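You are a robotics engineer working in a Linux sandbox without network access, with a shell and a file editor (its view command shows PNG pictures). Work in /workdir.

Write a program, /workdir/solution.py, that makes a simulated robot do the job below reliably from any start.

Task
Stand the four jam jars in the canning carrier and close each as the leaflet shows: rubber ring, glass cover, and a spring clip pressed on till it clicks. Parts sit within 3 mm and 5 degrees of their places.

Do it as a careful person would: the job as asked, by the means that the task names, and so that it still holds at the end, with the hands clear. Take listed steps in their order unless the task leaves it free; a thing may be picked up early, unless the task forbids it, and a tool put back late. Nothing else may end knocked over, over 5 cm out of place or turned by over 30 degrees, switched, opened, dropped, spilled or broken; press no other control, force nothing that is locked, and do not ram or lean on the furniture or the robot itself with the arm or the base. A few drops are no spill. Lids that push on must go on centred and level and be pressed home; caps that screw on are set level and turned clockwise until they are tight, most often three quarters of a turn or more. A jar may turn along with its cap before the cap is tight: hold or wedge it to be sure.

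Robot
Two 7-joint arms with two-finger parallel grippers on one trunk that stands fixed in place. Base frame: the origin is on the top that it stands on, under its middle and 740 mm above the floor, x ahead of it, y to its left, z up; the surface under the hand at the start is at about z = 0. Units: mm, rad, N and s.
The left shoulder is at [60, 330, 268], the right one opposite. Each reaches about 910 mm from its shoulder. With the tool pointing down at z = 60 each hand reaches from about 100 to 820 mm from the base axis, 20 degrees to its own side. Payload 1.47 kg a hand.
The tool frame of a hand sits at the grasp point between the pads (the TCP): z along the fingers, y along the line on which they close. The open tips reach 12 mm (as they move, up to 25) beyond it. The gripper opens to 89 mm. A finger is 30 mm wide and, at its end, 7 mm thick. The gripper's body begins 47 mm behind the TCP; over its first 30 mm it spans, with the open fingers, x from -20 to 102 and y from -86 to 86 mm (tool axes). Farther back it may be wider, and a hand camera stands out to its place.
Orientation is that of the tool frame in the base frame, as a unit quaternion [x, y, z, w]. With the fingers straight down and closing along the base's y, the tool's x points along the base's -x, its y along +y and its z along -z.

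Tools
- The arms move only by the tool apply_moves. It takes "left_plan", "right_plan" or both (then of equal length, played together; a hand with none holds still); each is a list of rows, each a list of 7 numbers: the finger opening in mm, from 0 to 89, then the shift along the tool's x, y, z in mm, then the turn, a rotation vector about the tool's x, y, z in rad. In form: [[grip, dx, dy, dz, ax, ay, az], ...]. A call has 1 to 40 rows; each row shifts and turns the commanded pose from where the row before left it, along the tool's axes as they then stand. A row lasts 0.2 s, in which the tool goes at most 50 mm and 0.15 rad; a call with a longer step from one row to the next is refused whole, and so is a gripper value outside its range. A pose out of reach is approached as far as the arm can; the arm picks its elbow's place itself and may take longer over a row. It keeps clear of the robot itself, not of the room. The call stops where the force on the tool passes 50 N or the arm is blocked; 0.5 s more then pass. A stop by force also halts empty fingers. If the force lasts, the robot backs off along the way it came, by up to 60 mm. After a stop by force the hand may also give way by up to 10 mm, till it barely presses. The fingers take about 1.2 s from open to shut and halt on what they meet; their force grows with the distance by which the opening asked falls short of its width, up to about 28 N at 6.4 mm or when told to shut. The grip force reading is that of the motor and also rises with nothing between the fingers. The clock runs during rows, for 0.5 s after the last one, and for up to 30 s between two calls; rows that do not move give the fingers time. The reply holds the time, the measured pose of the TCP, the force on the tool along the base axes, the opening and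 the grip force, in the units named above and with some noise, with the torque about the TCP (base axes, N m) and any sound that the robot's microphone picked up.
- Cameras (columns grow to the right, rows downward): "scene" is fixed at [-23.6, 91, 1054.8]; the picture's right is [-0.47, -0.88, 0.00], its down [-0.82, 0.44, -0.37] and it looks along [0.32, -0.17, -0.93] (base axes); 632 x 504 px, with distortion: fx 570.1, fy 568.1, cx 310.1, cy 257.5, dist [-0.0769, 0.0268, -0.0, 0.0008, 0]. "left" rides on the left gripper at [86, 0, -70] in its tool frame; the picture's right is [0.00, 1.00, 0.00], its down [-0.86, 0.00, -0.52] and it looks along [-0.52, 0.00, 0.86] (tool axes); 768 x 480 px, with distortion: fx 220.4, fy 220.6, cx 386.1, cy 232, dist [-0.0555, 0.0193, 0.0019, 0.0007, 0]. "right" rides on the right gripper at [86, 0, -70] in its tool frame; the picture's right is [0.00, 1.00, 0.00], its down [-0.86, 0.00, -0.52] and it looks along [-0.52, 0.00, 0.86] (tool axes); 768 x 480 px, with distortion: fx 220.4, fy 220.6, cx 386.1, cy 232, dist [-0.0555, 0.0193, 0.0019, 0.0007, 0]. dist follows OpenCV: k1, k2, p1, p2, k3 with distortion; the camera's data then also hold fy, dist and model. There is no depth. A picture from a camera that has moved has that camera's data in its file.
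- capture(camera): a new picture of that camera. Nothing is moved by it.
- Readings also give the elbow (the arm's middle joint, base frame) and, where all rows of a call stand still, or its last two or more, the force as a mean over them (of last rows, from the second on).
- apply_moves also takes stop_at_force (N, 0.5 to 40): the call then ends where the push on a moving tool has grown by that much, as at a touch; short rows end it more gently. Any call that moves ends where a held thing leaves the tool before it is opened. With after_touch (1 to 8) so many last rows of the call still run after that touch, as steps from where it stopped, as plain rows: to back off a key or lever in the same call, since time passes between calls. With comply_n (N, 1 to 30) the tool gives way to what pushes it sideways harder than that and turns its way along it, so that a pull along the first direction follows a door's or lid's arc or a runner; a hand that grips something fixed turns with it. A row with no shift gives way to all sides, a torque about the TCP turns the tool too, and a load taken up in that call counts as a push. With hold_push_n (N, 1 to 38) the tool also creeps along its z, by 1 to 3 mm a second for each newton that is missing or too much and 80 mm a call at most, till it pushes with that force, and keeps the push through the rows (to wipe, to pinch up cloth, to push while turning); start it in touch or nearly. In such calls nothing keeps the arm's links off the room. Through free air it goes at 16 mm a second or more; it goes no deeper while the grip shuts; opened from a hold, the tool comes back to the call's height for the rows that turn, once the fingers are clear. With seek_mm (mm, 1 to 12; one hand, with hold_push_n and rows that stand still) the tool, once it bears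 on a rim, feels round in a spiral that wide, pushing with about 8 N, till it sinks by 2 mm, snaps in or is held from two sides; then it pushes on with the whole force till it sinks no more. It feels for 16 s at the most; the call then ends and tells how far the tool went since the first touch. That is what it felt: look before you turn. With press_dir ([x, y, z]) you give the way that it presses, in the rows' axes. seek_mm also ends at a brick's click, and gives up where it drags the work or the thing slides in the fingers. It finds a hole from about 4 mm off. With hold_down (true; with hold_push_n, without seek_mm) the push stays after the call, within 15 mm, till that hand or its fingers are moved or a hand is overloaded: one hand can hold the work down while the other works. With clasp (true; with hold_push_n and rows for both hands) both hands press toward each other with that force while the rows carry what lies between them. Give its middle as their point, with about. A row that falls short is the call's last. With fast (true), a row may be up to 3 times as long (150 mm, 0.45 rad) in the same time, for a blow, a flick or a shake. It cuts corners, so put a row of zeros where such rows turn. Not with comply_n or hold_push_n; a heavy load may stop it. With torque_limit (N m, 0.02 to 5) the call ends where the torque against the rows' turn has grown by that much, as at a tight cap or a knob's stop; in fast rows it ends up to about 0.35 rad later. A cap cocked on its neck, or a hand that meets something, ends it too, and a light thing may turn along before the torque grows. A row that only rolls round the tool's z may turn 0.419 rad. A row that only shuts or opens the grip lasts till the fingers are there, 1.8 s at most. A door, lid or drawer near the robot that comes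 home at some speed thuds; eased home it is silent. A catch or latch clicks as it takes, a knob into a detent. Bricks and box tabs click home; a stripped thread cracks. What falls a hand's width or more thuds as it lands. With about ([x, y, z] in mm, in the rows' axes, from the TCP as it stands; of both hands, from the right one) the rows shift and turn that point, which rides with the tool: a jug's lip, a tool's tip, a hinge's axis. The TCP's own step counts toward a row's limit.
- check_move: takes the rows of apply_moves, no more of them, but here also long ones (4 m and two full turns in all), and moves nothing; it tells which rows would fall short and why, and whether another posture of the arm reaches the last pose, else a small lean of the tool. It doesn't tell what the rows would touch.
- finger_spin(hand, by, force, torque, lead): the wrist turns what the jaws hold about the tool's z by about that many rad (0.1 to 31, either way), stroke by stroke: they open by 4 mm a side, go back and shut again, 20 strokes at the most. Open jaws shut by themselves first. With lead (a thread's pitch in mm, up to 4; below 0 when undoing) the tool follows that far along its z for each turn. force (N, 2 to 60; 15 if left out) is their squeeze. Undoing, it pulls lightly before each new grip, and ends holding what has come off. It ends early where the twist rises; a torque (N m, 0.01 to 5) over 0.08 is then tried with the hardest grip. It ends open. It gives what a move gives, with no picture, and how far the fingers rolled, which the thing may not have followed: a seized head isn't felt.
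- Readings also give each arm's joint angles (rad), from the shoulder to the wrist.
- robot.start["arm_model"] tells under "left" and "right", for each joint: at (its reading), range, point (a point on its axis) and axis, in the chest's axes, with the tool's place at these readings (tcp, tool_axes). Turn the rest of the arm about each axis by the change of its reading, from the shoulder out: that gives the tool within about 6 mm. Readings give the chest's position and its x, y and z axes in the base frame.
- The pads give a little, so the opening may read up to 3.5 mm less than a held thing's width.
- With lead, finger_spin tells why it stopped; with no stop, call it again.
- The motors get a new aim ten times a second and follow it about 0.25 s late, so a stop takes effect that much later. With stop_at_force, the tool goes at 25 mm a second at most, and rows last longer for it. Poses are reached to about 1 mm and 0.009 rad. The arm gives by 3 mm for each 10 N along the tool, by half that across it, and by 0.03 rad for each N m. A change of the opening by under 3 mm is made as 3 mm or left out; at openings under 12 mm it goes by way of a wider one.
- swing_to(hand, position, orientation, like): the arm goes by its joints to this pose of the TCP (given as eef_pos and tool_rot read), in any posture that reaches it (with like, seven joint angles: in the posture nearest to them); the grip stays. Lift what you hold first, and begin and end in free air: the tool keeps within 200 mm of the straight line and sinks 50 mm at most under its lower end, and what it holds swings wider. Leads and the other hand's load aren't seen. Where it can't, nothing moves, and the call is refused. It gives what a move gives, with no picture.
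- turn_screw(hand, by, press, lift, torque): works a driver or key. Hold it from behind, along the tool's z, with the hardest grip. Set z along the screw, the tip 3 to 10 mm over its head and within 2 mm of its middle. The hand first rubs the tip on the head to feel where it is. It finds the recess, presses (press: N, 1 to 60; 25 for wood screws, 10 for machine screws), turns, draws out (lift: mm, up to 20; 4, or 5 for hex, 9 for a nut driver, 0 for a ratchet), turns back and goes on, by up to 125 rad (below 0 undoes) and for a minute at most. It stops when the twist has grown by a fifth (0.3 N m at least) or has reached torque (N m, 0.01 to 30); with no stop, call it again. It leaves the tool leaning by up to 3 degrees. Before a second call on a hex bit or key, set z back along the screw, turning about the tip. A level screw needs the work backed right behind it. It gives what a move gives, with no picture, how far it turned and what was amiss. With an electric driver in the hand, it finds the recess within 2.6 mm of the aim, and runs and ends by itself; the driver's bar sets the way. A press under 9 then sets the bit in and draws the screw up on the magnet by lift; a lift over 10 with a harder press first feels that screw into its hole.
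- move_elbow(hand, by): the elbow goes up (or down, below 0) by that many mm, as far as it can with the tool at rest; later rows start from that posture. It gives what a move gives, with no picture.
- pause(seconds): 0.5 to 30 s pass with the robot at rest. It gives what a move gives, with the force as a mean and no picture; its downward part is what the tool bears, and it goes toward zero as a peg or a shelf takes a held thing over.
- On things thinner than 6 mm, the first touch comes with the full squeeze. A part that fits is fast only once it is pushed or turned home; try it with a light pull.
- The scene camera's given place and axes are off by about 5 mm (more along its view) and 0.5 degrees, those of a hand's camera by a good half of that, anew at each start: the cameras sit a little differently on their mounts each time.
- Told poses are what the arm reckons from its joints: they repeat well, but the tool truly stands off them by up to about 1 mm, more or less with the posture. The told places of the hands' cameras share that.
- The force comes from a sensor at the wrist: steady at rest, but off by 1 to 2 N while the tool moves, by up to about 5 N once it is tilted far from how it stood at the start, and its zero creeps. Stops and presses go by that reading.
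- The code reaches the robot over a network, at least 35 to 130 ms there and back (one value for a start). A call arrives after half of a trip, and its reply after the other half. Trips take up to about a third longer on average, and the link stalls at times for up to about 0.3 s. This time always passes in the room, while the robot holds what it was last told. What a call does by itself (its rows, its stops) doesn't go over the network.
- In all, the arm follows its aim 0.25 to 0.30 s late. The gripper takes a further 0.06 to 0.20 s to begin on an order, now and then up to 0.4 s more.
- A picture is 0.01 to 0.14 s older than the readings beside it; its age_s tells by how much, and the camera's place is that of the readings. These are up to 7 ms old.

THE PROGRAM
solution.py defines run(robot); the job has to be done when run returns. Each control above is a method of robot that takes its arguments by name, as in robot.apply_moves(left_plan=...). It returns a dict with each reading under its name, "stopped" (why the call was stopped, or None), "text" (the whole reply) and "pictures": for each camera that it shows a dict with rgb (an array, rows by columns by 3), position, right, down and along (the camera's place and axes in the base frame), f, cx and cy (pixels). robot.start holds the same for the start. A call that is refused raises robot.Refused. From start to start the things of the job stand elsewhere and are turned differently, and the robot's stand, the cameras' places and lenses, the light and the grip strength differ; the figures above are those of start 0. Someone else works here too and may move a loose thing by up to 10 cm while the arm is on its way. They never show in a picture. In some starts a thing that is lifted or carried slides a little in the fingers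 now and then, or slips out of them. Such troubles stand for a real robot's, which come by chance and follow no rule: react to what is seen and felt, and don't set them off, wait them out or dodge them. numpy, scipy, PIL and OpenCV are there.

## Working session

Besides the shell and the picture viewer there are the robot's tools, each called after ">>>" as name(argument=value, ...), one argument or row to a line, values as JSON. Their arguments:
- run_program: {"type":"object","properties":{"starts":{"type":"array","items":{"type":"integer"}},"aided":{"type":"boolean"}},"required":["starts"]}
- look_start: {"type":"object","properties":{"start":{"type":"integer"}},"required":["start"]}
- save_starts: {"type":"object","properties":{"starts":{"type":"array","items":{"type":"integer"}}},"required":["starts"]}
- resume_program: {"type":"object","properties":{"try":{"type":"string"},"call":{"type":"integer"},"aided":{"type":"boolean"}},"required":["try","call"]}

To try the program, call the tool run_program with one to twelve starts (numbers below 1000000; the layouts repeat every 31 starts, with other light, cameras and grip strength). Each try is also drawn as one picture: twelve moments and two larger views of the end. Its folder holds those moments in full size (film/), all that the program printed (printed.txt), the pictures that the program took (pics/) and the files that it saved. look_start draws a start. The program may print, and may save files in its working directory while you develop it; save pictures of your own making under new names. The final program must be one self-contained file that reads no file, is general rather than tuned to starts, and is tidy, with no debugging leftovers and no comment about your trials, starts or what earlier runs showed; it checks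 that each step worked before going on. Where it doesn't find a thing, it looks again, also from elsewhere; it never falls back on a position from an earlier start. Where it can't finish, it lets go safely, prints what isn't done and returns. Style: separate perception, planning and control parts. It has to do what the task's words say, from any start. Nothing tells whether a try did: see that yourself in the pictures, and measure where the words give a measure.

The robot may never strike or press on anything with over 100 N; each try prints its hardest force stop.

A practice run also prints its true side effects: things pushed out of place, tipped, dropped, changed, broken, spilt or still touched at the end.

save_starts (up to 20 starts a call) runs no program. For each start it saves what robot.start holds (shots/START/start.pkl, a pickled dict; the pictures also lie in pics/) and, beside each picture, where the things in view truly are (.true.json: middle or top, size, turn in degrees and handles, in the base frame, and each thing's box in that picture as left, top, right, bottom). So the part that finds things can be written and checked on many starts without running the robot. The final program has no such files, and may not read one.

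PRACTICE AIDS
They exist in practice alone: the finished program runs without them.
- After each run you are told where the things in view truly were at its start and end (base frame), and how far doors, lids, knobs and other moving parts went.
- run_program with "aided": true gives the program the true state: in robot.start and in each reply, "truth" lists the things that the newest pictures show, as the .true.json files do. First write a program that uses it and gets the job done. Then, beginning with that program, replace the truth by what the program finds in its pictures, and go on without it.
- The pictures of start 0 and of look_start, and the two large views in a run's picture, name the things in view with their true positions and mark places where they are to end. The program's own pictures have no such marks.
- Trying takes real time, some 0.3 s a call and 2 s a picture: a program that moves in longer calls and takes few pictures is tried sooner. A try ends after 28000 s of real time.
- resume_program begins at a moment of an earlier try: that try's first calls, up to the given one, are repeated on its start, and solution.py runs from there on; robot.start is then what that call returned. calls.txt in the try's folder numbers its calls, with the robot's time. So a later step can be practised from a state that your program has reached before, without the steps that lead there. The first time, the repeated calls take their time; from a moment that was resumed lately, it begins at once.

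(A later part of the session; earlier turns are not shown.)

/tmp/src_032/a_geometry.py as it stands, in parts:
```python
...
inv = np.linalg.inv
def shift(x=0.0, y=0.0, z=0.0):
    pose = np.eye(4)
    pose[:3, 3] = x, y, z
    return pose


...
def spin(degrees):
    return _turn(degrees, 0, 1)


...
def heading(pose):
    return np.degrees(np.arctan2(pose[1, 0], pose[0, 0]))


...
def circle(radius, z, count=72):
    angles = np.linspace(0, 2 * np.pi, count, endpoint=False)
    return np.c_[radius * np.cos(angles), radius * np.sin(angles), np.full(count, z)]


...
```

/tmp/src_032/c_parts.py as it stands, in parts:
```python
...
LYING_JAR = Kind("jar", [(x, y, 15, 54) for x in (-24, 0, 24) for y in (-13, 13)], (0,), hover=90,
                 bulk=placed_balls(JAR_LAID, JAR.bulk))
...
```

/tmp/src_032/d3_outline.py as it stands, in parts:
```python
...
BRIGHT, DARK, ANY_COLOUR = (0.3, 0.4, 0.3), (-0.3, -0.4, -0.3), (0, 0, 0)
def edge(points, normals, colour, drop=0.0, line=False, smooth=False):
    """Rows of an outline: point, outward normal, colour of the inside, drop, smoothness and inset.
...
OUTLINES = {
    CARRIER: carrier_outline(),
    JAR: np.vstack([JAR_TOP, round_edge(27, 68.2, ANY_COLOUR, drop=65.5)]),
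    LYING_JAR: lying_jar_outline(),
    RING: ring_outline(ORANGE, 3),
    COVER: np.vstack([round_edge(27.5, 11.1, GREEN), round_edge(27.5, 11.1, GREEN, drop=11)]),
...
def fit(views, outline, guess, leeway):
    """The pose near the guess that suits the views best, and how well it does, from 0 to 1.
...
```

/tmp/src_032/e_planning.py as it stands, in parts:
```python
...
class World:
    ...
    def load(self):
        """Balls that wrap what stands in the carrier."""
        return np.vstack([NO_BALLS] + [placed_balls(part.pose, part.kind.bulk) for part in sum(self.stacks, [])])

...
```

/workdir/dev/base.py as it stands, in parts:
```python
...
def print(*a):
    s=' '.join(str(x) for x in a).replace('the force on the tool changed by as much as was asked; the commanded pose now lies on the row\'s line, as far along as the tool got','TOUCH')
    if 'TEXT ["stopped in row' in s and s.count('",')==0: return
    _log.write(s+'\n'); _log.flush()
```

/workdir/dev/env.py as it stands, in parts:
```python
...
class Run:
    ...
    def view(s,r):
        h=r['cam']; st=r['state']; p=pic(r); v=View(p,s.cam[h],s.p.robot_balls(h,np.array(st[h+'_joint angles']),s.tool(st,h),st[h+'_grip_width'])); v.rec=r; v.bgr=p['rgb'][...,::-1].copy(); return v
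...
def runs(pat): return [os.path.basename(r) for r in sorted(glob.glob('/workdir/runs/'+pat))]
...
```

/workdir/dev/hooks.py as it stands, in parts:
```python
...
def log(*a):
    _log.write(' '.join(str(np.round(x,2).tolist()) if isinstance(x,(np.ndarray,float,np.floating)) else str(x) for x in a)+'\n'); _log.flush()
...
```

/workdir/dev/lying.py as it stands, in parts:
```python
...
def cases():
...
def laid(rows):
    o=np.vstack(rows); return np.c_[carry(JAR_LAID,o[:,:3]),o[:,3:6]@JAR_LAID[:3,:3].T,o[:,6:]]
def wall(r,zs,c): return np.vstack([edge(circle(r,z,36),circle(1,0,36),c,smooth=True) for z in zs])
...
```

>>> run_program(
  starts=[170,171,172,173,174,175],
  aided=true,
)

```text
start 170: the program ran to its end; ended at 746 s after 482 calls; force stops 0; side effects: none; picture: runs/033_start170/film.png
truly, at the start (base frame, mm): canning carrier middle [436.0, 31.0, 33.0], turned 169.0 degrees; fresh jam jar middle [319.0, 277.0, 38.0], turned -124.0 degrees; rubber sealing ring middle [288.0, -159.0, 17.0], turned -88.0 degrees; glass cover middle [174.0, 450.0, 6.0], turned 144.0 degrees; fresh jam jar middle [196.0, 338.0, 38.0], turned 144.0 degrees; rubber sealing ring middle [280.0, -245.0, 17.0], turned -90.0 degrees; glass cover middle [535.0, 313.0, 6.0], turned -161.0 degrees; fresh jam jar middle [395.0, 474.0, 38.0], turned 39.0 degrees; rubber sealing ring middle [370.0, -157.0, 17.0], turned -90.0 degrees; glass cover middle [245.0, 81.0, 6.0], turned 134.0 degrees; fresh jam jar middle [444.0, 264.0, 38.0], turned -149.0 degrees; rubber sealing ring middle [370.0, -245.0, 17.0], turned -90.0 degrees; glass cover middle [112.0, 105.0, 6.0], turned -106.0 degrees; spring clip middle [151.0, -220.0, 7.0], turned 165.0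 degrees; spring clip middle [289.0, -406.0, 7.0], turned -176.0 degrees; spring clip middle [399.0, -424.0, 7.0], turned 42.0 degrees
truly, at the end (base frame, mm): canning carrier middle [435.0, 31.0, 33.0], turned 169.0 degrees; fresh jam jar middle [487.0, 64.0, 43.0], turned -36.0 degrees; rubber sealing ring middle [288.0, -159.0, 17.0], turned -88.0 degrees; glass cover middle [174.0, 450.0, 6.0], turned 144.0 degrees; fresh jam jar middle [401.0, 82.0, 43.0], turned -137.0 degrees; rubber sealing ring middle [280.0, -245.0, 17.0], turned -90.0 degrees; glass cover middle [535.0, 313.0, 6.0], turned -161.0 degrees; fresh jam jar middle [468.0, -19.0, 43.0], turned 60.0 degrees; rubber sealing ring middle [370.0, -157.0, 17.0], turned -90.0 degrees; glass cover middle [245.0, 81.0, 6.0], turned 134.0 degrees; fresh jam jar middle [385.0, -3.0, 43.0], turned -100.0 degrees; rubber sealing ring middle [370.0, -245.0, 17.0], turned -90.0 degrees; glass cover middle [112.0, 105.0, 6.0], turned -106.0 degrees; spring clip middle [151.0, -220.0, 7.0], turned 165.0 degrees; spring clip middle [289.0, -406.0, 7.0], turned -176.0 degrees; spring clip middle [399.0, -424.0, 7.0], turned 42.0 degrees
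Not done, because enough. Not in place: 4 of the rings, 4 of the covers, 4 of the clips.

start 171: the program ran to its end; ended at 754 s after 484 calls; force stops 0; side effects: none; picture: runs/033_start171/film.png
truly, at the start (base frame, mm): canning carrier middle [513.0, -192.0, 33.0], turned 46.0 degrees; fresh jam jar middle [19.0, -131.0, 38.0], turned -33.0 degrees; rubber sealing ring middle [721.0, -61.0, 17.0], turned 2.0 degrees; glass cover middle [383.0, 89.0, 6.0], turned 134.0 degrees; fresh jam jar middle [309.0, -129.0, 38.0], turned 129.0 degrees; rubber sealing ring middle [795.0, -62.0, 17.0], turned -2.0 degrees; glass cover middle [147.0, 91.0, 6.0], turned -27.0 degrees; fresh jam jar middle [269.0, 171.0, 38.0], turned 108.0 degrees; rubber sealing ring middle [714.0, 20.0, 17.0], turned -1.0 degrees; glass cover middle [281.0, 11.0, 6.0], turned -69.0 degrees; fresh jam jar middle [524.0, 80.0, 38.0], turned 94.0 degrees; rubber sealing ring middle [795.0, 21.0, 17.0], turned 0.0 degrees; glass cover middle [216.0, -283.0, 6.0], turned -142.0 degrees; spring clip middle [708.0, 119.0, 7.0], turned 176.0 degrees; spring clip middle [743.0, 222.0, 7.0], turned 177.0 degrees; spring clip middle [611.0, 80.0, 7.0], turned 155.0 degrees
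truly, at the end (base frame, mm): canning carrier middle [513.0, -192.0, 33.0], turned 46.0 degrees; fresh jam jar middle [453.0, -193.0, 43.0], turned -46.0 degrees; rubber sealing ring middle [721.0, -61.0, 17.0], turned 2.0 degrees; glass cover middle [383.0, 89.0, 6.0], turned 134.0 degrees; fresh jam jar middle [511.0, -131.0, 43.0], turned -117.0 degrees; rubber sealing ring middle [795.0, -62.0, 17.0], turned -2.0 degrees; glass cover middle [147.0, 91.0, 6.0], turned -27.0 degrees; fresh jam jar middle [575.0, -191.0, 43.0], turned 130.0 degrees; rubber sealing ring middle [714.0, 20.0, 17.0], turned -1.0 degrees; glass cover middle [281.0, 11.0, 6.0], turned -69.0 degrees; fresh jam jar middle [514.0, -254.0, 43.0], turned 4.0 degrees; rubber sealing ring middle [795.0, 21.0, 17.0], turned 0.0 degrees; glass cover middle [216.0, -283.0, 6.0], turned -142.0 degrees; spring clip middle [708.0, 119.0, 7.0], turned 176.0 degrees; spring clip middle [743.0, 222.0, 7.0], turned 177.0 degrees; spring clip middle [611.0, 80.0, 7.0], turned 155.0 degrees
Not done, because enough. Not in place: 4 of the rings, 4 of the covers, 4 of the clips.

start 172: the program ran to its end; ended at 733 s after 472 calls; force stops 0; side effects: none; picture: runs/033_start172/film.png
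truly, at the start (base frame, mm): canning carrier middle [360.0, -159.0, 33.0], turned -91.0 degrees; fresh jam jar middle [221.0, 102.0, 38.0], turned 57.0 degrees; rubber sealing ring middle [233.0, -320.0, 17.0], turned -87.0 degrees; glass cover middle [375.0, 145.0, 6.0], turned -126.0 degrees; fresh jam jar middle [517.0, 272.0, 38.0], turned 174.0 degrees; rubber sealing ring middle [230.0, -395.0, 17.0], turned -90.0 degrees; glass cover middle [498.0, 120.0, 6.0], turned 25.0 degrees; fresh jam jar middle [395.0, 34.0, 38.0], turned -25.0 degrees; rubber sealing ring middle [320.0, -305.0, 17.0], turned -90.0 degrees; glass cover middle [388.0, 235.0, 6.0], turned 90.0 degrees; fresh jam jar middle [171.0, 258.0, 38.0], turned 113.0 degrees; rubber sealing ring middle [320.0, -380.0, 17.0], turned -88.0 degrees; glass cover middle [204.0, -69.0, 6.0], turned 76.0 degrees; spring clip middle [482.0, -320.0, 7.0], turned 114.0 degrees; spring clip middle [515.0, -200.0, 7.0], turned 49.0 degrees; spring clip middle [86.0, -201.0, 7.0], turned -97.0 degrees
truly, at the end (base frame, mm): canning carrier middle [360.0, -159.0, 33.0], turned -91.0 degrees; fresh jam jar middle [316.0, -200.0, 43.0], turned -103.0 degrees; rubber sealing ring middle [233.0, -320.0, 17.0], turned -87.0 degrees; glass cover middle [375.0, 145.0, 6.0], turned -126.0 degrees; fresh jam jar middle [404.0, -116.0, 43.0], turned -16.0 degrees; rubber sealing ring middle [230.0, -395.0, 17.0], turned -90.0 degrees; glass cover middle [505.0, 93.0, 6.0], turned 12.0 degrees; fresh jam jar middle [401.0, -203.0, 43.0], turned -165.0 degrees; rubber sealing ring middle [320.0, -305.0, 17.0], turned -90.0 degrees; glass cover middle [388.0, 235.0, 6.0], turned 90.0 degrees; fresh jam jar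 middle [318.0, -115.0, 43.0], turned 156.0 degrees; rubber sealing ring middle [320.0, -380.0, 17.0], turned -88.0 degrees; glass cover middle [204.0, -69.0, 6.0], turned 76.0 degrees; spring clip middle [64.0, -498.0, 7.0], turned 156.0 degrees; spring clip middle [482.0, -320.0, 7.0], turned 114.0 degrees; spring clip middle [515.0, -200.0, 7.0], turned 49.0 degrees
Not done, because enough. Not in place: 4 of the rings, 4 of the covers, 4 of the clips.

start 173: the program ran to its end; ended at 552 s after 359 calls; force stops 0; side effects: none; picture: runs/033_start173/film.png
truly, at the start (base frame, mm): canning carrier middle [266.0, -163.0, 33.0], turned -179.0 degrees; fresh jam jar middle [447.0, 25.0, 38.0], turned -85.0 degrees; rubber sealing ring middle [280.0, -355.0, 17.0], turned -90.0 degrees; glass cover middle [218.0, 16.0, 6.0], turned -75.0 degrees; fresh jam jar middle [417.0, 163.0, 38.0], turned 89.0 degrees; rubber sealing ring middle [280.0, -445.0, 17.0], turned -90.0 degrees; glass cover middle [383.0, 307.0, 6.0], turned 98.0 degrees; fresh jam jar middle [539.0, 31.0, 38.0], turned -100.0 degrees; rubber sealing ring middle [372.0, -369.0, 17.0], turned -92.0 degrees; glass cover middle [548.0, -151.0, 6.0], turned -41.0 degrees; fresh jam jar middle [451.0, -144.0, 38.0], turned -75.0 degrees; rubber sealing ring middle [370.0, -445.0, 17.0], turned -90.0 degrees; glass cover middle [242.0, 134.0, 6.0], turned -78.0 degrees; spring clip middle [477.0, -630.0, 7.0], turned 93.0 degrees; spring clip middle [113.0, -465.0, 7.0], turned 54.0 degrees; spring clip middle [527.0, -430.0, 7.0], turned 29.0 degrees
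truly, at the end (base frame, mm): canning carrier middle [266.0, -163.0, 33.0], turned -179.0 degrees; fresh jam jar middle [311.0, -205.0, 43.0], turned -171.0 degrees; rubber sealing ring middle [280.0, -355.0, 17.0], turned -90.0 degrees; glass cover middle [218.0, 16.0, 6.0], turned -75.0 degrees; fresh jam jar middle [307.0, -118.0, 43.0], turned 60.0 degrees; rubber sealing ring middle [280.0, -445.0, 17.0], turned -90.0 degrees; glass cover middle [383.0, 307.0, 6.0], turned 98.0 degrees; fresh jam jar middle [223.0, -120.0, 43.0], turned 158.0 degrees; rubber sealing ring middle [372.0, -369.0, 17.0], turned -92.0 degrees; glass cover middle [548.0, -151.0, 6.0], turned -41.0 degrees; fresh jam jar middle [224.0, -206.0, 43.0], turned -89.0 degrees; rubber sealing ring middle [370.0, -445.0, 17.0], turned -90.0 degrees; glass cover middle [242.0, 134.0, 6.0], turned -78.0 degrees; spring clip middle [477.0, -630.0, 7.0], turned 93.0 degrees; spring clip middle [113.0, -465.0, 7.0], turned 54.0 degrees; spring clip middle [527.0, -430.0, 7.0], turned 29.0 degrees
Not done, because enough. Not in place: 4 of the rings, 4 of the covers, 4 of the clips.

start 174: the program ran to its end; ended at 937 s after 571 calls; force stops 0; side effects: none; picture: runs/033_start174/film.png
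truly, at the start (base frame, mm): canning carrier middle [416.0, -176.0, 33.0], turned -23.0 degrees; fresh jam jar middle [213.0, 291.0, 38.0], turned 113.0 degrees; rubber sealing ring middle [289.0, -354.0, 17.0], turned -88.0 degrees; glass cover middle [161.0, -80.0, 6.0], turned -157.0 degrees; fresh jam jar middle [340.0, 292.0, 38.0], turned 26.0 degrees; rubber sealing ring middle [280.0, -445.0, 17.0], turned -90.0 degrees; glass cover middle [220.0, 210.0, 6.0], turned -6.0 degrees; fresh jam jar middle [488.0, 215.0, 38.0], turned -46.0 degrees; rubber sealing ring middle [370.0, -355.0, 17.0], turned -90.0 degrees; glass cover middle [287.0, 21.0, 6.0], turned -5.0 degrees; fresh jam jar middle [408.0, 32.0, 38.0], turned 40.0 degrees; rubber sealing ring middle [370.0, -434.0, 17.0], turned -92.0 degrees; glass cover middle [163.0, 50.0, 6.0], turned -178.0 degrees; spring clip middle [225.0, -245.0, 7.0], turned 16.0 degrees; spring clip middle [131.0, -488.0, 7.0], turned 14.0 degrees; spring clip middle [553.0, -478.0, 7.0], turned -91.0 degrees
truly, at the end (base frame, mm): canning carrier middle [416.0, -176.0, 33.0], turned -23.0 degrees; fresh jam jar middle [393.0, -119.0, 43.0], turned -79.0 degrees; rubber sealing ring middle [289.0, -354.0, 17.0], turned -88.0 degrees; glass cover middle [161.0, -80.0, 6.0], turned -157.0 degrees; fresh jam jar middle [473.0, -153.0, 43.0], turned -13.0 degrees; rubber sealing ring middle [280.0, -445.0, 17.0], turned -90.0 degrees; glass cover middle [220.0, 210.0, 6.0], turned -6.0 degrees; fresh jam jar middle [438.0, -233.0, 43.0], turned -12.0 degrees; rubber sealing ring middle [370.0, -355.0, 17.0], turned -90.0 degrees; glass cover middle [287.0, 21.0, 6.0], turned -5.0 degrees; fresh jam jar middle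 [359.0, -198.0, 43.0], turned 31.0 degrees; rubber sealing ring middle [370.0, -434.0, 17.0], turned -92.0 degrees; glass cover middle [163.0, 50.0, 6.0], turned -178.0 degrees; spring clip middle [225.0, -245.0, 7.0], turned 16.0 degrees; spring clip middle [131.0, -488.0, 7.0], turned 14.0 degrees; spring clip middle [553.0, -478.0, 7.0], turned -91.0 degrees
Not done, because enough. Not in place: 4 of the rings, 4 of the covers, 4 of the clips.

start 175: the program ran to its end; ended at 843 s after 520 calls; force stops 0; side effects: none; picture: runs/033_start175/film.png
truly, at the start (base frame, mm): canning carrier middle [271.0, -209.0, 33.0], turned 5.0 degrees; rubber sealing ring middle [281.0, -464.0, 17.0], turned -89.0 degrees; glass cover middle [435.0, -185.0, 6.0], turned -27.0 degrees; fresh jam jar middle [71.0, -149.0, 38.0], turned -75.0 degrees; rubber sealing ring middle [280.0, -545.0, 17.0], turned -90.0 degrees; glass cover middle [308.0, 77.0, 6.0], turned -139.0 degrees; fresh jam jar middle [592.0, 20.0, 38.0], turned -72.0 degrees; rubber sealing ring middle [370.0, -455.0, 17.0], turned -90.0 degrees; glass cover middle [337.0, -372.0, 6.0], turned 126.0 degrees; fresh jam jar middle [454.0, -44.0, 38.0], turned 17.0 degrees; rubber sealing ring middle [370.0, -545.0, 17.0], turned -90.0 degrees; glass cover middle [442.0, 149.0, 6.0], turned -107.0 degrees; spring clip middle [372.0, -700.0, 7.0], turned 151.0 degrees; spring clip middle [533.0, -260.0, 7.0], turned 126.0 degrees; spring clip middle [478.0, -501.0, 7.0], turned 156.0 degrees; leaflet middle [727.0, -278.0, 133.0], turned -90.0 degrees
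truly, at the end (base frame, mm): canning carrier middle [271.0, -209.0, 33.0], turned 5.0 degrees; fresh jam jar middle [318.0, -247.0, 43.0], turned 174.0 degrees; rubber sealing ring middle [281.0, -464.0, 17.0], turned -89.0 degrees; glass cover middle [435.0, -185.0, 6.0], turned -27.0 degrees; fresh jam jar middle [310.0, -161.0, 43.0], turned 35.0 degrees; rubber sealing ring middle [280.0, -545.0, 17.0], turned -90.0 degrees; glass cover middle [308.0, 77.0, 6.0], turned -139.0 degrees; fresh jam jar middle [232.0, -255.0, 43.0], turned -112.0 degrees; rubber sealing ring middle [370.0, -455.0, 17.0], turned -90.0 degrees; glass cover middle [337.0, -372.0, 6.0], turned 126.0 degrees; fresh jam jar middle [225.0, -169.0, 43.0], turned -72.0 degrees; rubber sealing ring middle [370.0, -545.0, 17.0], turned -90.0 degrees; glass cover middle [442.0, 149.0, 6.0], turned -107.0 degrees; spring clip middle [127.0, -671.0, 7.0], turned -16.0 degrees; spring clip middle [372.0, -700.0, 7.0], turned 151.0 degrees; spring clip middle [533.0, -260.0, 7.0], turned 126.0 degrees
Not done, because enough. Not in place: 4 of the rings, 4 of the covers, 4 of the clips.
```

```bash
cd /workdir; for d in runs/033_*; do echo == $d; grep -E "^(TOPPLE|EXAM|TROUBLE|MOVE|NOMOVE|HIGH|ASKEW)" $d/log.txt | cut -c1-110; done | head -190
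```

```text
== runs/033_start170
TOPPLE left [505.0, 180.0] 105.0
HIGH jar -0.12
TOPPLE left [190.0, 210.0] 45.0
HIGH jar -0.85
TOPPLE left [265.0, -30.0] 60.0
HIGH jar -1.73
EXAM LYING_JAR [503.0, 156.0] -> LYING_JAR [506.0, 151.0] z 0.0 lean 0.0
EXAM LYING_JAR [171.0, 202.0] -> LYING_JAR [165.0, 200.0] z 0.0 lean 0.0
EXAM LYING_JAR [253.0, -49.0] -> LYING_JAR [252.0, -52.0] z 0.0 lean 0.0
MOVE right jar [199.0, 337.0, 0.0] -> seat [403.0, 81.0, 5.0] tilt 0 w 54 cost 1.96 cpu 1.01
HIGH jar 0.15
MOVE left jarU [252.0, -52.0, 0.0] -> spot [280.0, 285.0, 0.0] tilt 30 w 54 cost 3.52 cpu 6.62
HIGH jar 5.46
MOVE right jar [281.0, 281.0, 0.0] -> seat [470.0, -17.0, 5.0] tilt 0 w 54 cost 1.42 cpu 0.5
HIGH jar 0.5
MOVE right jarU [165.0, 200.0, 0.0] -> spot [280.0, 285.0, 0.0] tilt 30 w 54 cost 5.11 cpu 5.84
HIGH jar 7.69
MOVE right jar [277.0, 286.0, 0.0] -> seat [386.0, -2.0, 5.0] tilt 0 w 54 cost 1.1 cpu 0.22
HIGH jar 0.13
MOVE right jarU [506.0, 151.0, 0.0] -> spot [160.0, 15.0, 0.0] tilt 45 w 54 cost 11.65 cpu 4.63
HIGH jar -2.87
MOVE left jar [160.0, 14.0, 0.0] -> seat [486.0, 66.0, 5.0] tilt 0 w 54 cost 1.86 cpu 0.14
HIGH jar -0.28
TROUBLE enough
== runs/033_start171
TROUBLE there is no free way for the arm
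EXAM UPTURNED_CLIP [-35.0, 337.0] -> nothing
EXAM LYING_CLIP [743.0, 223.0] -> LYING_CLIP [743.0, 222.0] z 0.0 lean 0.0
TOPPLE left [175.0, -105.0] -75.0
HIGH jar -0.28
TOPPLE left [310.0, -120.0] -60.0
HIGH jar -0.41
TOPPLE right [580.0, 165.0] 45.0
HIGH jar -0.27
EXAM LYING_JAR [562.0, 146.0] -> LYING_JAR [560.0, 144.0] z 0.0 lean 0.0
EXAM LYING_JAR [297.0, -99.0] -> LYING_JAR [297.0, -101.0] z 0.0 lean 0.0
EXAM LYING_JAR [172.0, -79.0] -> LYING_JAR [172.0, -77.0] z 0.0 lean 0.0
EXAM LYING_CLIP [742.0, 222.0] -> LYING_CLIP [743.0, 222.0] z 0.95 lean 0.0
MOVE left jar [21.0, -133.0, 0.0] -> seat [453.0, -193.0, 5.0] tilt 0 w 54 cost 3.15 cpu 0.82
HIGH jar -0.24
MOVE left jarU [172.0, -77.0, 0.0] -> spot [400.0, -30.0, 0.0] tilt 55 w 54 cost 3.31 cpu 7.37
HIGH jar -0.56
MOVE left jar [401.0, -30.0, 0.0] -> seat [511.0, -132.0, 5.0] tilt 0 w 54 cost 0.71 cpu 0.1
HIGH jar -0.41
MOVE left jarU [297.0, -101.0, 0.0] -> spot [265.0, 120.0, 0.0] tilt 55 w 54 cost 2.11 cpu 8.09
HIGH jar 0.78
MOVE right jar [266.0, 120.0, 0.0] -> seat [515.0, -252.0, 5.0] tilt 0 w 54 cost 1.53 cpu 0.25
HIGH jar -0.06
MOVE right jarU [560.0, 144.0, 0.0] -> spot [265.0, -120.0, 0.0] tilt 55 w 54 cost 5.13 cpu 9.23
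HIGH jar 0.64
MOVE right jar [265.0, -120.0, 0.0] -> seat [573.0, -191.0, 5.0] tilt 0 w 54 cost 0.87 cpu 0.18
HIGH jar 0.32
TROUBLE enough
== runs/033_start172
TOPPLE left [190.0, -165.0] -75.0
HIGH jar -1.0
TOPPLE left [415.0, 30.0] -45.0
HIGH jar -1.34
TOPPLE left [460.0, 195.0] 105.0
HIGH jar -1.19
EXAM LYING_JAR [400.0, 52.0] -> LYING_JAR [400.0, 53.0] z 0.0 lean 0.0
EXAM LYING_JAR [452.0, 173.0] -> LYING_JAR [454.0, 170.0] z 0.0 lean 0.0
EXAM LYING_JAR [187.0, -140.0] -> LYING_JAR [169.0, -143.0] z 0.0 lean 0.0
MOVE right jar [172.0, 259.0, 0.0] -> seat [319.0, -115.0, 5.0] tilt 0 w 54 cost 5.7 cpu 1.93
HIGH jar -0.3
MOVE right jarU [169.0, -143.0, 0.0] -> spot [250.0, 255.0, 0.0] tilt 30 w 54 cost 1.77 cpu 5.58
HIGH jar 9.12
MOVE right jar [249.0, 259.0, 0.0] -> seat [400.0, -202.0, 5.0] tilt 0 w 54 cost 0.43 cpu 0.32
HIGH jar -0.3
MOVE right jarU [454.0, 170.0, 0.0] -> spot [250.0, 255.0, 0.0] tilt 30 w 54 cost 3.41 cpu 6.42
HIGH jar 8.2
MOVE right jar [250.0, 259.0, 0.0] -> seat [404.0, -117.0, 5.0] tilt 0 w 54 cost 1.04 cpu 0.22
HIGH jar -0.49
MOVE right jarU [400.0, 53.0, 0.0] -> spot [250.0, 255.0, 0.0] tilt 30 w 54 cost 1.9 cpu 3.57
HIGH jar 5.84
MOVE right jar [249.0, 255.0, 0.0] -> seat [316.0, -200.0, 5.0] tilt 0 w 54 cost 1.01 cpu 0.14
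HIGH jar -0.42
TROUBLE enough
== runs/033_start173
TOPPLE left [490.0, -360.0] -60.0
TROUBLE the hand met something on its way down
TOPPLE left [490.0, -360.0] -60.0
EXAM JAR [538.0, 30.0] -> nothing
TROUBLE a jar is not where it was seen
TOPPLE left [490.0, -360.0] -60.0
EXAM JAR [538.0, 30.0] -> nothing
TROUBLE a jar is not where it was seen
MOVE left jar [417.0, 163.0, 0.0] -> seat [307.0, -119.0, 5.0] tilt 0 w 54 cost 1.41 cpu 0.87
HIGH jar -0.37
MOVE left jar [450.0, -144.0, 0.0] -> seat [224.0, -207.0, 5.0] tilt 0 w 54 cost 0.48 cpu 0.36
HIGH jar -0.41
MOVE left jar [550.0, -28.0, 0.0] -> seat [222.0, -122.0, 5.0] tilt 0 w 54 cost 0.95 cpu 0.23
HIGH jar -0.31
MOVE left jar [446.0, 25.0, 0.0] -> seat [308.0, -205.0, 5.0] tilt 0 w 54 cost 1.0 cpu 0.14
TROUBLE a jar slipped out of the fingers
MOVE left jar [445.0, 20.0, 0.0] -> seat [308.0, -205.0, 5.0] tilt 0 w 54 cost 2.0 cpu 0.12
HIGH jar 0.13
TROUBLE enough
== runs/033_start174
EXAM LYING_CLIP [552.0, -479.0] -> LYING_CLIP [554.0, -479.0] z 0.0 lean 0.0
EXAM LYING_CLIP [364.0, -611.0] -> LYING_CLIP [366.0, -611.0] z 0.0 lean 0.0
TOPPLE right [505.0, -330.0] 0.0
HIGH jar -0.15
TOPPLE left [205.0, -165.0] -75.0
HIGH jar -1.07
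TOPPLE left [280.0, -75.0] -60.0
HIGH jar -0.85
EXAM LYING_JAR [479.0, -331.0] -> LYING_JAR [480.0, -332.0] z 0.0 lean 0.0
EXAM LYING_JAR [268.0, -52.0] -> LYING_JAR [268.0, -51.0] z 0.0 lean 0.0
EXAM LYING_JAR [218.0, -135.0] -> LYING_JAR [199.0, -140.0] z 0.0 lean 0.0
EXAM LYING_CLIP [552.0, -480.0] -> LYING_CLIP [553.0, -479.0] z 0.0 lean 0.0
EXAM LYING_CLIP [364.0, -610.0] -> LYING_CLIP [366.0, -611.0] z 0.0 lean 0.0
MOVE left jar [340.0, 291.0, 0.0] -> seat [471.0, -153.0, 5.0] tilt 0 w 54 cost 1.43 cpu 0.83
HIGH jar 0.04
MOVE left jarU [268.0, -51.0, 0.0] -> spot [460.0, 225.0, 0.0] tilt 55 w 54 cost 2.23 cpu 4.93
HIGH jar 0.06
MOVE left jar [460.0, 225.0, 0.0] -> seat [360.0, -199.0, 5.0] tilt 0 w 54 cost 0.41 cpu 0.23
HIGH jar -0.19
MOVE left jarU [199.0, -140.0, 0.0] -> spot [460.0, 225.0, 0.0] tilt 55 w 54 cost 1.8 cpu 4.82
HIGH jar 0.46
MOVE left jar [460.0, 227.0, 0.0] -> seat [437.0, -232.0, 5.0] tilt 0 w 54 cost 0.94 cpu 0.17
HIGH jar 0.58
MOVE right jarU [480.0, -332.0, 0.0] -> spot [175.0, 135.0, 0.0] tilt 0 w 54 cost 3.75 cpu 18.47
HIGH jar 2.59
MOVE right jarU [176.0, 141.0, 0.0] -> spot [460.0, -540.0, 0.0] tilt 30 w 54 cost 2.52 cpu 3.11
EXAM LYING_JAR [176.0, 141.0] -> LYING_JAR [176.0, 139.0] z 0.0 lean 0.0
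TROUBLE a jar is not quite where it was seen
MOVE left jarU [176.0, 139.0, 0.0] -> spot [460.0, 135.0, 0.0] tilt 30 w 54 cost 3.27 cpu 4.05
HIGH jar 6.13
MOVE left jar [462.0, 133.0, 0.0] -> seat [393.0, -120.0, 5.0] tilt 0 w 54 cost 0.98 cpu 0.12
HIGH jar 0.14
TROUBLE enough
== runs/033_start175
EXAM LYING_CLIP [372.0, -703.0] -> LYING_CLIP [372.0, -700.0] z 0.0 lean 0.0
TOPPLE right [535.0, -150.0] 15.0
HIGH jar -1.27
TOPPLE left [505.0, -390.0] -60.0
HIGH jar -1.94
TOPPLE left [400.0, -30.0] -45.0
HIGH jar -0.23
EXAM LYING_JAR [511.0, -152.0] -> LYING_JAR [508.0, -153.0] z 0.0 lean 0.0
EXAM LYING_JAR [379.0, -13.0] -> LYING_JAR [379.0, -13.0] z 0.0 lean 0.0
EXAM LYING_JAR [487.0, -369.0] -> LYING_JAR [488.0, -370.0] z 0.0 lean 0.0
EXAM LYING_CLIP [371.0, -702.0] -> LYING_CLIP [371.0, -700.0] z 0.0 lean 0.0
MOVE left jar [77.0, -152.0, 0.0] -> seat [309.0, -162.0, 5.0] tilt 0 w 54 cost 1.82 cpu 0.69
EXAM JAR [77.0, -152.0] -> JAR [71.0, -148.0] z 0.0 lean 0.0
TROUBLE a jar is not quite where it was seen
MOVE left jar [71.0, -148.0, 0.0] -> seat [309.0, -162.0, 5.0] tilt 0 w 54 cost 0.82 cpu 0.69
HIGH jar -0.15
MOVE left jarU [379.0, -13.0, 0.0] -> spot [175.0, 105.0, 0.0] tilt 55 w 54 cost 1.36 cpu 8.1
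HIGH jar -0.75
MOVE left jar [174.0, 106.0, 0.0] -> seat [232.0, -254.0, 5.0] tilt 0 w 54 cost 0.49 cpu 0.21
HIGH jar 3.59
MOVE left jarU [488.0, -370.0, 0.0] -> spot [175.0, 105.0, 0.0] tilt 45 w 54 cost 3.06 cpu 8.41
HIGH jar -0.78
MOVE left jar [176.0, 102.0, 0.0] -> seat [225.0, -170.0, 5.0] tilt 0 w 54 cost 0.94 cpu 0.16
HIGH jar -0.33
MOVE left jarU [508.0, -153.0, 0.0] -> spot [175.0, 105.0, 0.0] tilt 55 w 54 cost 4.42 cpu 5.12
HIGH jar 1.79
MOVE left jar [178.0, 104.0, 0.0] -> seat [316.0, -247.0, 5.0] tilt 0 w 54 cost 0.98 cpu 0.11
HIGH jar -0.12
TROUBLE enough
```

```bash
cd /workdir; grep -n -B32 -A6 "hand met something" runs/033_start173/log.txt | grep -v "aim \[" | cut -c1-200; python3 - <<'EOF'
import pickle
for run,key,c0 in (('033_start172','cover',(498,120)),('033_start173','jar',(539,31))):
    R=pickle.load(open(f'/workdir/runs/{run}/rec.pkl','rb')); last=None
    for r in R:
        T=[t['centre'] for t in r['truth'] or [] if key in t['name'] and abs(t['centre'][0]-c0[0])<40 and -80<t['centre'][1]-c0[1]<20]
        if T and T!=last: print(run,r['n'],T); last=T
EOF
```

```text
47-47 swing r [279.2, -148.3, 160.1] F [0.2, 0.0, -0.1] w 88.7 0.0 t 71.5 76 dq 0.01 q [0.696, -0.576, -0.002, 2.765, -0.003, 0.951, 0.005]  
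48-48 apply r [279.3, -148.3, 160.1] F [0.2, 0.1, -0.2] w 88.7 0.0 t 72.6 77   
49-49 capture right survey
50-50 swing r [291.8, -80.8, 160.5] F [0.2, -0.2, 0.0] w 88.7 0.0 t 75.8 80 dq 0.04 q [0.78, -0.349, 0.042, 2.595, 0.019, 0.897, 1.859]  
51-51 apply r [291.7, -80.9, 160.5] F [0.2, -0.2, 0.1] w 88.7 0.1 t 77.0 81   
52-52 capture right survey
53-53 swing r [282.3, -50.8, 393.8] F [0.2, -0.2, -0.2] w 88.7 0.1 t 79.4 84 dq 0.03 q [0.84, -0.386, 0.042, 1.944, 0.021, 1.58, 1.4]  
54-54 swing r [185.9, -149.7, 590.0] F [0.1, -0.2, -0.2] w 88.7 0.0 t 81.1 85 dq 0.05 q [0.909, -0.412, 0.026, 1.285, 0.012, 2.267, 0.939]  
55-55 apply r [185.9, -149.6, 589.9] F [0.3, 0.1, -0.1] w 88.7 0.1 t 82.2 86   
56-56 swing l [388.2, -114.2, 302.8] F [0.1, 0.3, 0.0] w 88.7 0.0 t 84.3 87 dq 0.02 q [0.915, 0.257, 0.019, 1.503, 0.003, 1.382, 1.236]  
57-57 swing l [227.2, -185.8, 159.3] F [0.3, -0.2, 0.2] w 88.7 0.1 t 85.9 88 dq 0.05 q [1.216, 0.311, 0.045, 1.845, -0.017, 0.993, 1.836]  
58-58 apply l [227.5, -186.1, 160.0] F [0.3, -0.2, 0.3] w 88.7 0.1 t 87.0 89   
59-59 capture left survey
60-60 swing l [247.2, -120.7, 159.7] F [0.4, -0.4, -0.1] w 88.7 0.1 t 90.1 92 dq 0.14 q [1.044, 0.136, 0.136, 2.084, -0.021, 0.92, 0.016]  
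61-61 apply l [247.3, -120.8, 159.6] F [0.2, -0.4, -0.2] w 88.7 0.1 t 91.2 93   
62-62 capture left survey
63-63 swing l [308.7, -152.2, 159.9] F [0.1, -0.1, 0.1] w 88.7 0.0 t 94.4 97 dq 0.05 q [1.045, 0.307, 0.054, 1.848, -0.019, 0.986, -1.812]  
64-64 apply l [308.6, -152.3, 159.8] F [0.2, 0.1, 0.0] w 88.7 0.0 t 95.5 97   
65-65 capture left survey
66-STOCK True [('jar', 538, 30, 0, 0), ('jar', 450, -143, 0, 0), ('jar', 447, 25, 0, 0), ('jar', 417, 163, 0, 0), ('ring', 373, -444, 15, 0), ('ring', 283, -444, 15, -2), ('ring', 375, -369, 15, -4), 
67-TOPPLE left [490.0, -360.0] -60.0
68-66 apply l [308.6, -152.3, 159.8] F [0.1, 0.0, 0.0] w 77.9 0.1 t 127.2 210   
69-67 swing l [538.0, 29.9, 169.5] F [0.2, -0.5, 0.3] w 77.9 0.0 t 130.2 212 dq 0.01 q [0.56, 0.367, 0.0, 1.735, -0.002, 1.042, 0.042]  
70-68 apply l [538.2, 29.9, 168.9] F [0.3, -0.4, 0.5] w 77.9 0.1 t 131.3 213   
71-69 capture left work
72-    see  jar s 0.54 d [0.4, 0.6, 0.0] [0.0, 0.0] err [-0.3, -0.7, -0.5]
73-70 apply l [537.9, 30.2, 103.1] F [0.5, -0.1, 0.3] w 77.9 0.0 t 135.0 216   
75-71 capture left work
76-    see  jar s 0.14 d [10.9, -11.2, 0.0] [0.0, 0.0] err [-8.4, 42.1, -0.5]
77-72 apply l [538.6, 30.0, 84.4] F [-0.1, 0.2, 1.0] w 77.9 0.2 t 137.3 219  STOP stopped in row 6 (left hand): the force on the tool changed by as much as was asked; the commanded pose now lies on th
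78-73 apply l [538.7, 29.8, 84.4] F [0.0, -0.2, 0.8] w 77.9 0.1 t 138.4 220  STOP stopped in row 2 (left hand): the force on the tool changed by as much as was asked; the commanded pose now lies on th
79:TROUBLE the hand met something on its way down
80-74 apply l [537.8, 30.2, 84.6] F [0.5, -0.5, 0.6] w 77.9 0.2 t 139.5 222   
81-75 apply l [537.9, 30.3, 149.4] F [-0.1, -0.2, -0.1] w 77.9 0.1 t 141.2 223   
83-TOPPLE left [490.0, -360.0] -60.0
84-76 apply l [538.0, 30.4, 149.5] F [0.0, -0.1, 0.0] w 77.9 0.0 t 143.3 225   
85-77 swing l [538.2, 30.3, 169.1] F [0.4, -0.4, 0.5] w 77.9 0.0 t 144.2 226 dq 0.01 q [0.55, 0.367, 0.012, 1.735, -0.007, 1.042, 0.044]  
033_start172 6 [[498.0, 120.0, 6.0]]
033_start172 161 [[505.0, 93.0, 6.0]]
033_start173 7 [[539.0, 31.0, 38.0]]
033_start173 71 [[551.0, -27.0, 38.0]]
033_start173 237 [[551.0, -28.0, 142.0]]
```

```bash
cd /workdir; cat > /tmp/t12.py <<'EOF'
import glob,re,collections,numpy as np
S=collections.defaultdict(list)
for f in sorted(glob.glob('/workdir/runs/02[2-9]*/log.txt')+glob.glob('/workdir/runs/03*/log.txt')):
    cur=None
    for l in open(f):
        if l.startswith('MOVE'): w=l.split(); cur=[w[2],[]]; mv=l
        elif cur and l.startswith('    see'):
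            cur[1].append((float(l.split()[3]),l.strip()))
        elif cur and l.startswith(('GRASP','TROUBLE','EXAM')):
            if len(cur[1])==3 or (len(cur[1])==2 and 'met something' in l): S[cur[0]].append((cur[1][1][0],cur[1][0][0],f.split('/')[-2],cur[1][1][1],l.strip()))
            cur=None
for k,v in S.items():
    v.sort(); print(k,len(v),'median',v[len(v)//2][0])
    for x in v[:7]: print('    ',x)
EOF
python3 /tmp/t12.py | cut -c1-200
```

```text
cover 57 median 0.34
     (0.01, 0.3, '022_start41', 'see  cover s 0.01 d [1.4, -0.3, 0.0] [0.0, 0.0] err [-2.5, 75.8, 0.0]', 'TROUBLE a cover is not where it was seen')
     (0.01, 0.31, '023_start74', 'see  cover s 0.01 d [4.2, -0.3, 0.0] [0.0, 0.0] err [-3.0, -85.7, 0.0]', 'EXAM COVER [484.0, 210.0] -> nothing')
     (0.28, 0.29, '027_start150', 'see  cover s 0.28 d [-0.2, 0.1, 0.0] [0.0, 0.0] err [-0.2, -1.4, 0.0]', 'GRASP True 54.5')
     (0.28, 0.3, '026_start122', 'see  cover s 0.28 d [0.5, 0.7, 0.0] [0.0, -0.0] err [-0.5, -1.1, 0.0]', 'GRASP True 54.7')
     (0.3, 0.28, '027_start150', 'see  cover s 0.3 d [-0.3, -0.6, 0.0] [0.0, -0.0] err [0.3, -0.9, 0.0]', 'GRASP True 54.8')
     (0.3, 0.29, '027_start140', 'see  cover s 0.3 d [0.4, 0.6, 0.0] [0.0, 0.0] err [0.5, -0.9, 0.0]', 'GRASP True 54.8')
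     (0.31, 0.29, '027_start140', 'see  cover s 0.31 d [0.5, 0.1, 0.0] [0.0, 0.0] err [1.0, -0.3, 0.0]', 'GRASP True 54.0')
clip 108 median 0.47
     (0.02, 0.27, '022_start47', 'see  clip s 0.02 d [-1.5, 8.1, 0.0] [0.0, -5.1]', 'TROUBLE a clip is not where it was seen')
     (0.11, 0.33, '029_start166', 'see  clip s 0.11 d [0.8, -2.3, 0.0] [0.0, -4.6] err [0.2, -1.0, -0.0] yaw -5 tilt 90', 'GRASP True 61.6')
     (0.16, 0.13, '027_start140', 'see  clip s 0.16 d [0.4, -0.2, 0.0] [0.0, -0.5] err [-0.4, -0.9, -0.0] yaw -0 tilt 90', 'GRASP True 62.5')
     (0.17, 0.2, '026_start120', 'see  clip s 0.17 d [0.3, 0.0, 0.0] [0.0, -1.5] err [0.3, 0.2, -0.0] yaw -0 tilt 90', 'GRASP True 62.4')
     (0.17, 0.37, '027_start135', 'see  clip s 0.17 d [-0.2, -0.3, 0.0] [0.0, 0.0] err [-0.9, -0.5, 0.0] yaw -0 tilt 90', 'GRASP True 61.6')
     (0.22, 0.22, '027_start140', 'see  clip s 0.22 d [0.3, -0.0, 0.0] [0.0, 0.1] err [-0.5, -0.7, -0.0] yaw 1 tilt 90', 'GRASP True 62.5')
     (0.23, 0.16, '027_start150', 'see  clip s 0.23 d [0.5, -0.4, 0.0] [0.0, -0.1] err [284.7, -118.6, -75.0] yaw 44', 'GRASP True 62.3')
jar 164 median 0.48
     (0.05, 0.44, '022_start61', 'see  jar s 0.05 d [3.0, 2.6, 0.0] [0.0, 0.0] err [-40.2, 59.7, -0.5]', 'TROUBLE a jar is not where it was seen')
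     (0.06, 0.5, '025_start110', 'see  jar s 0.06 d [2.4, -0.9, 0.0] [0.0, -0.0] err [-8.4, 80.9, -0.5]', 'EXAM JAR [223.0, 102.0] -> nothing')
     (0.07, 0.58, '026_start128', 'see  jar s 0.07 d [0.1, 0.8, 0.0] [0.0, 0.0] err [-22.4, -73.8, -0.5]', 'EXAM JAR [533.0, 285.0] -> nothing')
     (0.08, 0.54, '026_start129', 'see  jar s 0.08 d [-9.2, -1.9, 0.0] [0.0, 0.0] err [-72.5, -62.9, -0.5]', 'EXAM JAR [272.0, 174.0] -> nothing')
     (0.09, 0.55, '024_start116', 'see  jar s 0.09 d [10.9, 0.1, 0.0] [0.0, 0.0] err [32.0, -88.6, -0.5]', 'EXAM JAR [404.0, 351.0] -> nothing')
     (0.11, 0.37, '030_start171', 'see  jar s 0.11 d [1.1, 2.3, 0.0] [0.0, 0.0] err [25.0, -74.5, -0.5]', 'GRASP False 42.5')
     (0.11, 0.47, '022_start46', 'see  jar s 0.11 d [6.3, 1.0, 0.0] [0.0, 0.0] err [85.9, -28.0, -0.5]', 'TROUBLE a jar is not where it was seen')
ring 105 median 0.56
     (0.2, 0.37, '024_start115', 'see  ring s 0.2 d [2.0, -0.8, 0.0] [0.0, -0.6] err [0.1, 3.3, -3.5] yaw 0 tilt 9', 'EXAM RING [213.0, -125.0] -> RING [213.0, -125.0] z 73.0 lean 0.0')
     (0.23, 0.33, '027_start135', 'see  ring s 0.23 d [2.6, -0.4, 0.0] [0.0, 0.6] err [4.0, -0.8, -3.5] yaw 1 tilt 10', 'EXAM RING [367.0, -292.0] -> RING [367.0, -291.0] z 73.0 lean 0.0')
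     (0.23, 0.34, '027_start135', 'see  ring s 0.23 d [2.6, 0.6, 0.0] [0.0, 2.1] err [3.8, -0.3, -3.5] yaw 1 tilt 10', 'EXAM RING [368.0, -292.0] -> RING [367.0, -292.0] z 73.0 lean 0.0')
     (0.24, 0.33, '027_start135', 'see  ring s 0.24 d [2.8, 0.0, 0.0] [0.0, 0.8] err [4.1, -0.4, -3.5] yaw 1 tilt 10', 'EXAM RING [367.0, -291.0] -> RING [367.0, -292.0] z 73.0 lean 0.0')
     (0.41, 0.37, '027_start135', 'see  ring s 0.41 d [-0.5, 1.7, 0.0] [0.0, 4.0] err [-1.1, -1.2, -0.5] yaw -1', 'GRASP True 9.9')
     (0.42, 0.39, '026_start130', 'see  ring s 0.42 d [-0.1, 0.2, 0.0] [0.0, -3.8] err [-2.9, -6.1, 4.5] yaw -24 tilt 171', 'GRASP False 0.0')
     (0.42, 0.39, '026_start130', 'see  ring s 0.42 d [0.5, 0.0, 0.0] [0.0, -0.4] err [-2.3, -6.5, 4.5] yaw -10 tilt 171', 'GRASP False 0.0')
clipU 7 median 0.19
     (0.19, 0.2, '025_start112', 'see  clip s 0.19 d [-1.8, -0.0, 0.0] [0.0, 2.0] err [268.3, -616.0, -61.5] yaw 38', 'TROUBLE the fingers missed a clip')
     (0.19, 0.2, '025_start112', 'see  clip s 0.19 d [-2.7, -2.8, 0.0] [0.0, -0.7] err [259.6, -617.8, -63.5] yaw 38', 'TROUBLE the fingers missed a clip')
     (0.19, 0.21, '025_start112', 'see  clip s 0.19 d [-4.4, -6.0, 0.0] [0.0, 5.9] err [198.2, -661.0, -63.5] yaw -42', 'TROUBLE the fingers missed a clip')
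     (0.19, 0.22, '025_start112', 'see  clip s 0.19 d [-4.9, -7.5, 0.0] [0.0, 7.3] err [316.3, -204.3, 11.5] yaw 8 tilt 90', 'TROUBLE the fingers missed a clip')
     (0.22, 0.19, '025_start112', 'see  clip s 0.22 d [-1.2, 1.9, 0.0] [0.0, -6.1] err [213.9, -621.5, -63.5] yaw 6', 'TROUBLE the fingers missed a clip')
     (0.24, 0.2, '025_start112', 'see  clip s 0.24 d [-3.8, -1.2, 0.0] [0.0, -2.1] err [216.5, -628.8, -63.5] yaw 23', 'TROUBLE the fingers missed a clip')
     (0.55, 0.5, '026_start118', 'see  clip s 0.55 d [0.1, 0.2, 0.0] [0.0, -0.6] err [0.6, 0.6, -0.5] yaw 1 tilt 180', 'GRASP True 62.0')
coverU 2 median 0.42
     (0.4, 0.37, '026_start118', 'see  cover s 0.4 d [0.1, 0.3, 0.0] [0.0, 0.0]', 'GRASP True 54.0')
     (0.42, 0.41, '026_start124', 'see  cover s 0.42 d [0.2, -0.4, 0.0] [0.0, 0.0] err [-0.4, -0.2, 0.0] tilt 180', 'GRASP True 54.7')
jarU 30 median 0.35
     (0.2, 0.28, '033_start174', 'see  jar s 0.2 d [-0.3, -0.4, 0.0] [0.0, -0.3] err [-0.1, -0.3, -0.0] yaw -1 tilt 90', 'GRASP True 52.8')
     (0.21, 0.24, '033_start172', 'see  jar s 0.21 d [0.5, -0.0, 0.0] [0.0, -0.0] err [-4.0, 0.1, 0.0] yaw 0 tilt 90', 'GRASP True 53.3')
     (0.22, 0.21, '033_start170', 'see  jar s 0.22 d [5.3, 1.6, 0.0] [0.0, 2.7] err [-3.5, -3.2, 0.0] yaw 2 tilt 90', 'GRASP True 54.0')
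     (0.23, 0.21, '033_start174', 'see  jar s 0.23 d [4.9, -0.5, 0.0] [0.0, -0.3] err [-3.5, -3.7, -0.0] yaw 2 tilt 90', 'GRASP True 53.1')
     (0.23, 0.23, '033_start170', 'see  jar s 0.23 d [6.3, 1.2, 0.0] [0.0, 2.8] err [-5.3, -0.8, -0.0] yaw 2 tilt 90', 'GRASP True 54.0')
     (0.24, 0.21, '033_start172', 'see  jar s 0.24 d [5.3, -1.5, 0.0] [0.0, -2.2] err [-5.0, 2.5, -0.0] yaw -2 tilt 90', 'GRASP True 53.3')
     (0.26, 0.23, '033_start172', 'see  jar s 0.26 d [5.7, 5.3, 0.0] [0.0, -0.7] err [3.6, -3.8, -0.0] yaw -3 tilt 90', 'GRASP True 54.2')
```

```bash
cd /workdir; cat > /tmp/t13.py <<'EOF'
exec(open('/workdir/dev/lying.py').read())
C=cases()
def crease(r,z,angles,n=72): return np.vstack([edge(circle(r,z,n),circle(np.cos(a),np.sin(a),n),DARK,smooth=True) for a in np.radians(angles)])
W=[wall(24.2,range(6,64,4),DARK),wall(20.5,[70,72,74],DARK)]
up=range(10,91,10); dn=range(-90,0,10)
var={'old':OUTLINES[LYING_JAR],
'a':laid(W+[crease(24.2,3.8,dn)]*2+[crease(24.2,64,up),crease(18,69.3,up),crease(20.5,74.5,up)]),
'b':laid(W+[crease(24.2,3.8,dn),crease(24.2,65,up),crease(18,69.5,up),crease(20.5,74.7,up)]),
}
H=[]
for name in runs('033*'):
    r=Run(name); N=pickle.load(open(f'/workdir/runs/{name}/notes.pkl','rb'))
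    for n in N:
        if n['kind']=='LYING_JAR' and n['nv']==1 and n['leeway'][0]==12 and n['truth'] and n['truth']['tilt']>45:
            H.append((r.view(r.R[n['rec']]),shift(*n['truth']['centre'][:2])@spin(heading(n['pose']))))
print(len(H))
for k,O in var.items():
    out=[]
    for v,p in H:
        q,s=fit([v],O,p@shift(2,-1),(12,12,0,0,0,20)); out.append((s,*(inv(p)@q)[:2,3]))
    out=np.array(out); print(k,'hover score',np.sort(out[:,0])[[0,1,2,len(out)//2]].round(2),'err x',np.sort(np.abs(out[:,1]))[-5:].round(1),'y',np.abs(out[:,2]).max().round(1),flush=True)
    out=[]
    for name,V,p,g in C:
        q,s=fit(V,O,p,(8,8,0,0,0,25)); q2,s2=fit(V,O,q@spin(180),(8,8,0,0,0,5))
        out.append((s,s-s2,np.linalg.norm((inv(q)@p)[:2,3])))
    out=np.array(out); print(k,'score',out[:,0].min().round(3),out[:,0].mean().round(3),'margin',np.sort(out[:,1]).round(3),'err',out[:,2].max().round(1),flush=True)
EOF
time python3 /tmp/t13.py 2>&1
```

```text
35
old hover score [0.2  0.21 0.21 0.28] err x [4.7 5.  5.5 5.9 6.3] y 4.0
old score 0.29 0.34 margin [-0.    0.03  0.04  0.05  0.06  0.06  0.07  0.07  0.08  0.08  0.08  0.09  0.09  0.1   0.1   0.11  0.11  0.11  0.12  0.13] err 3.4
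a hover score [0.24 0.25 0.26 0.32] err x [1.9 2.  2.4 4.3 4.7] y 3.0
a score 0.255 0.333 margin [0.01 0.03 0.04 0.05 0.05 0.05 0.07 0.07 0.07 0.08 0.09 0.09 0.1  0.1  0.11 0.11 0.12 0.12 0.12 0.14] err 3.3
b hover score [0.2  0.23 0.24 0.31] err x [2.8 3.  3.2 3.6 3.7] y 4.2
b score 0.227 0.3 margin [-0.01 -0.01 -0.01 -0.   -0.    0.03  0.03  0.03  0.03  0.04  0.05  0.06  0.06  0.06  0.08  0.08  0.08  0.09  0.09  0.09] err 3.1
real	2m28.541s
user	2m7.179s
sys	0m13.927s
```

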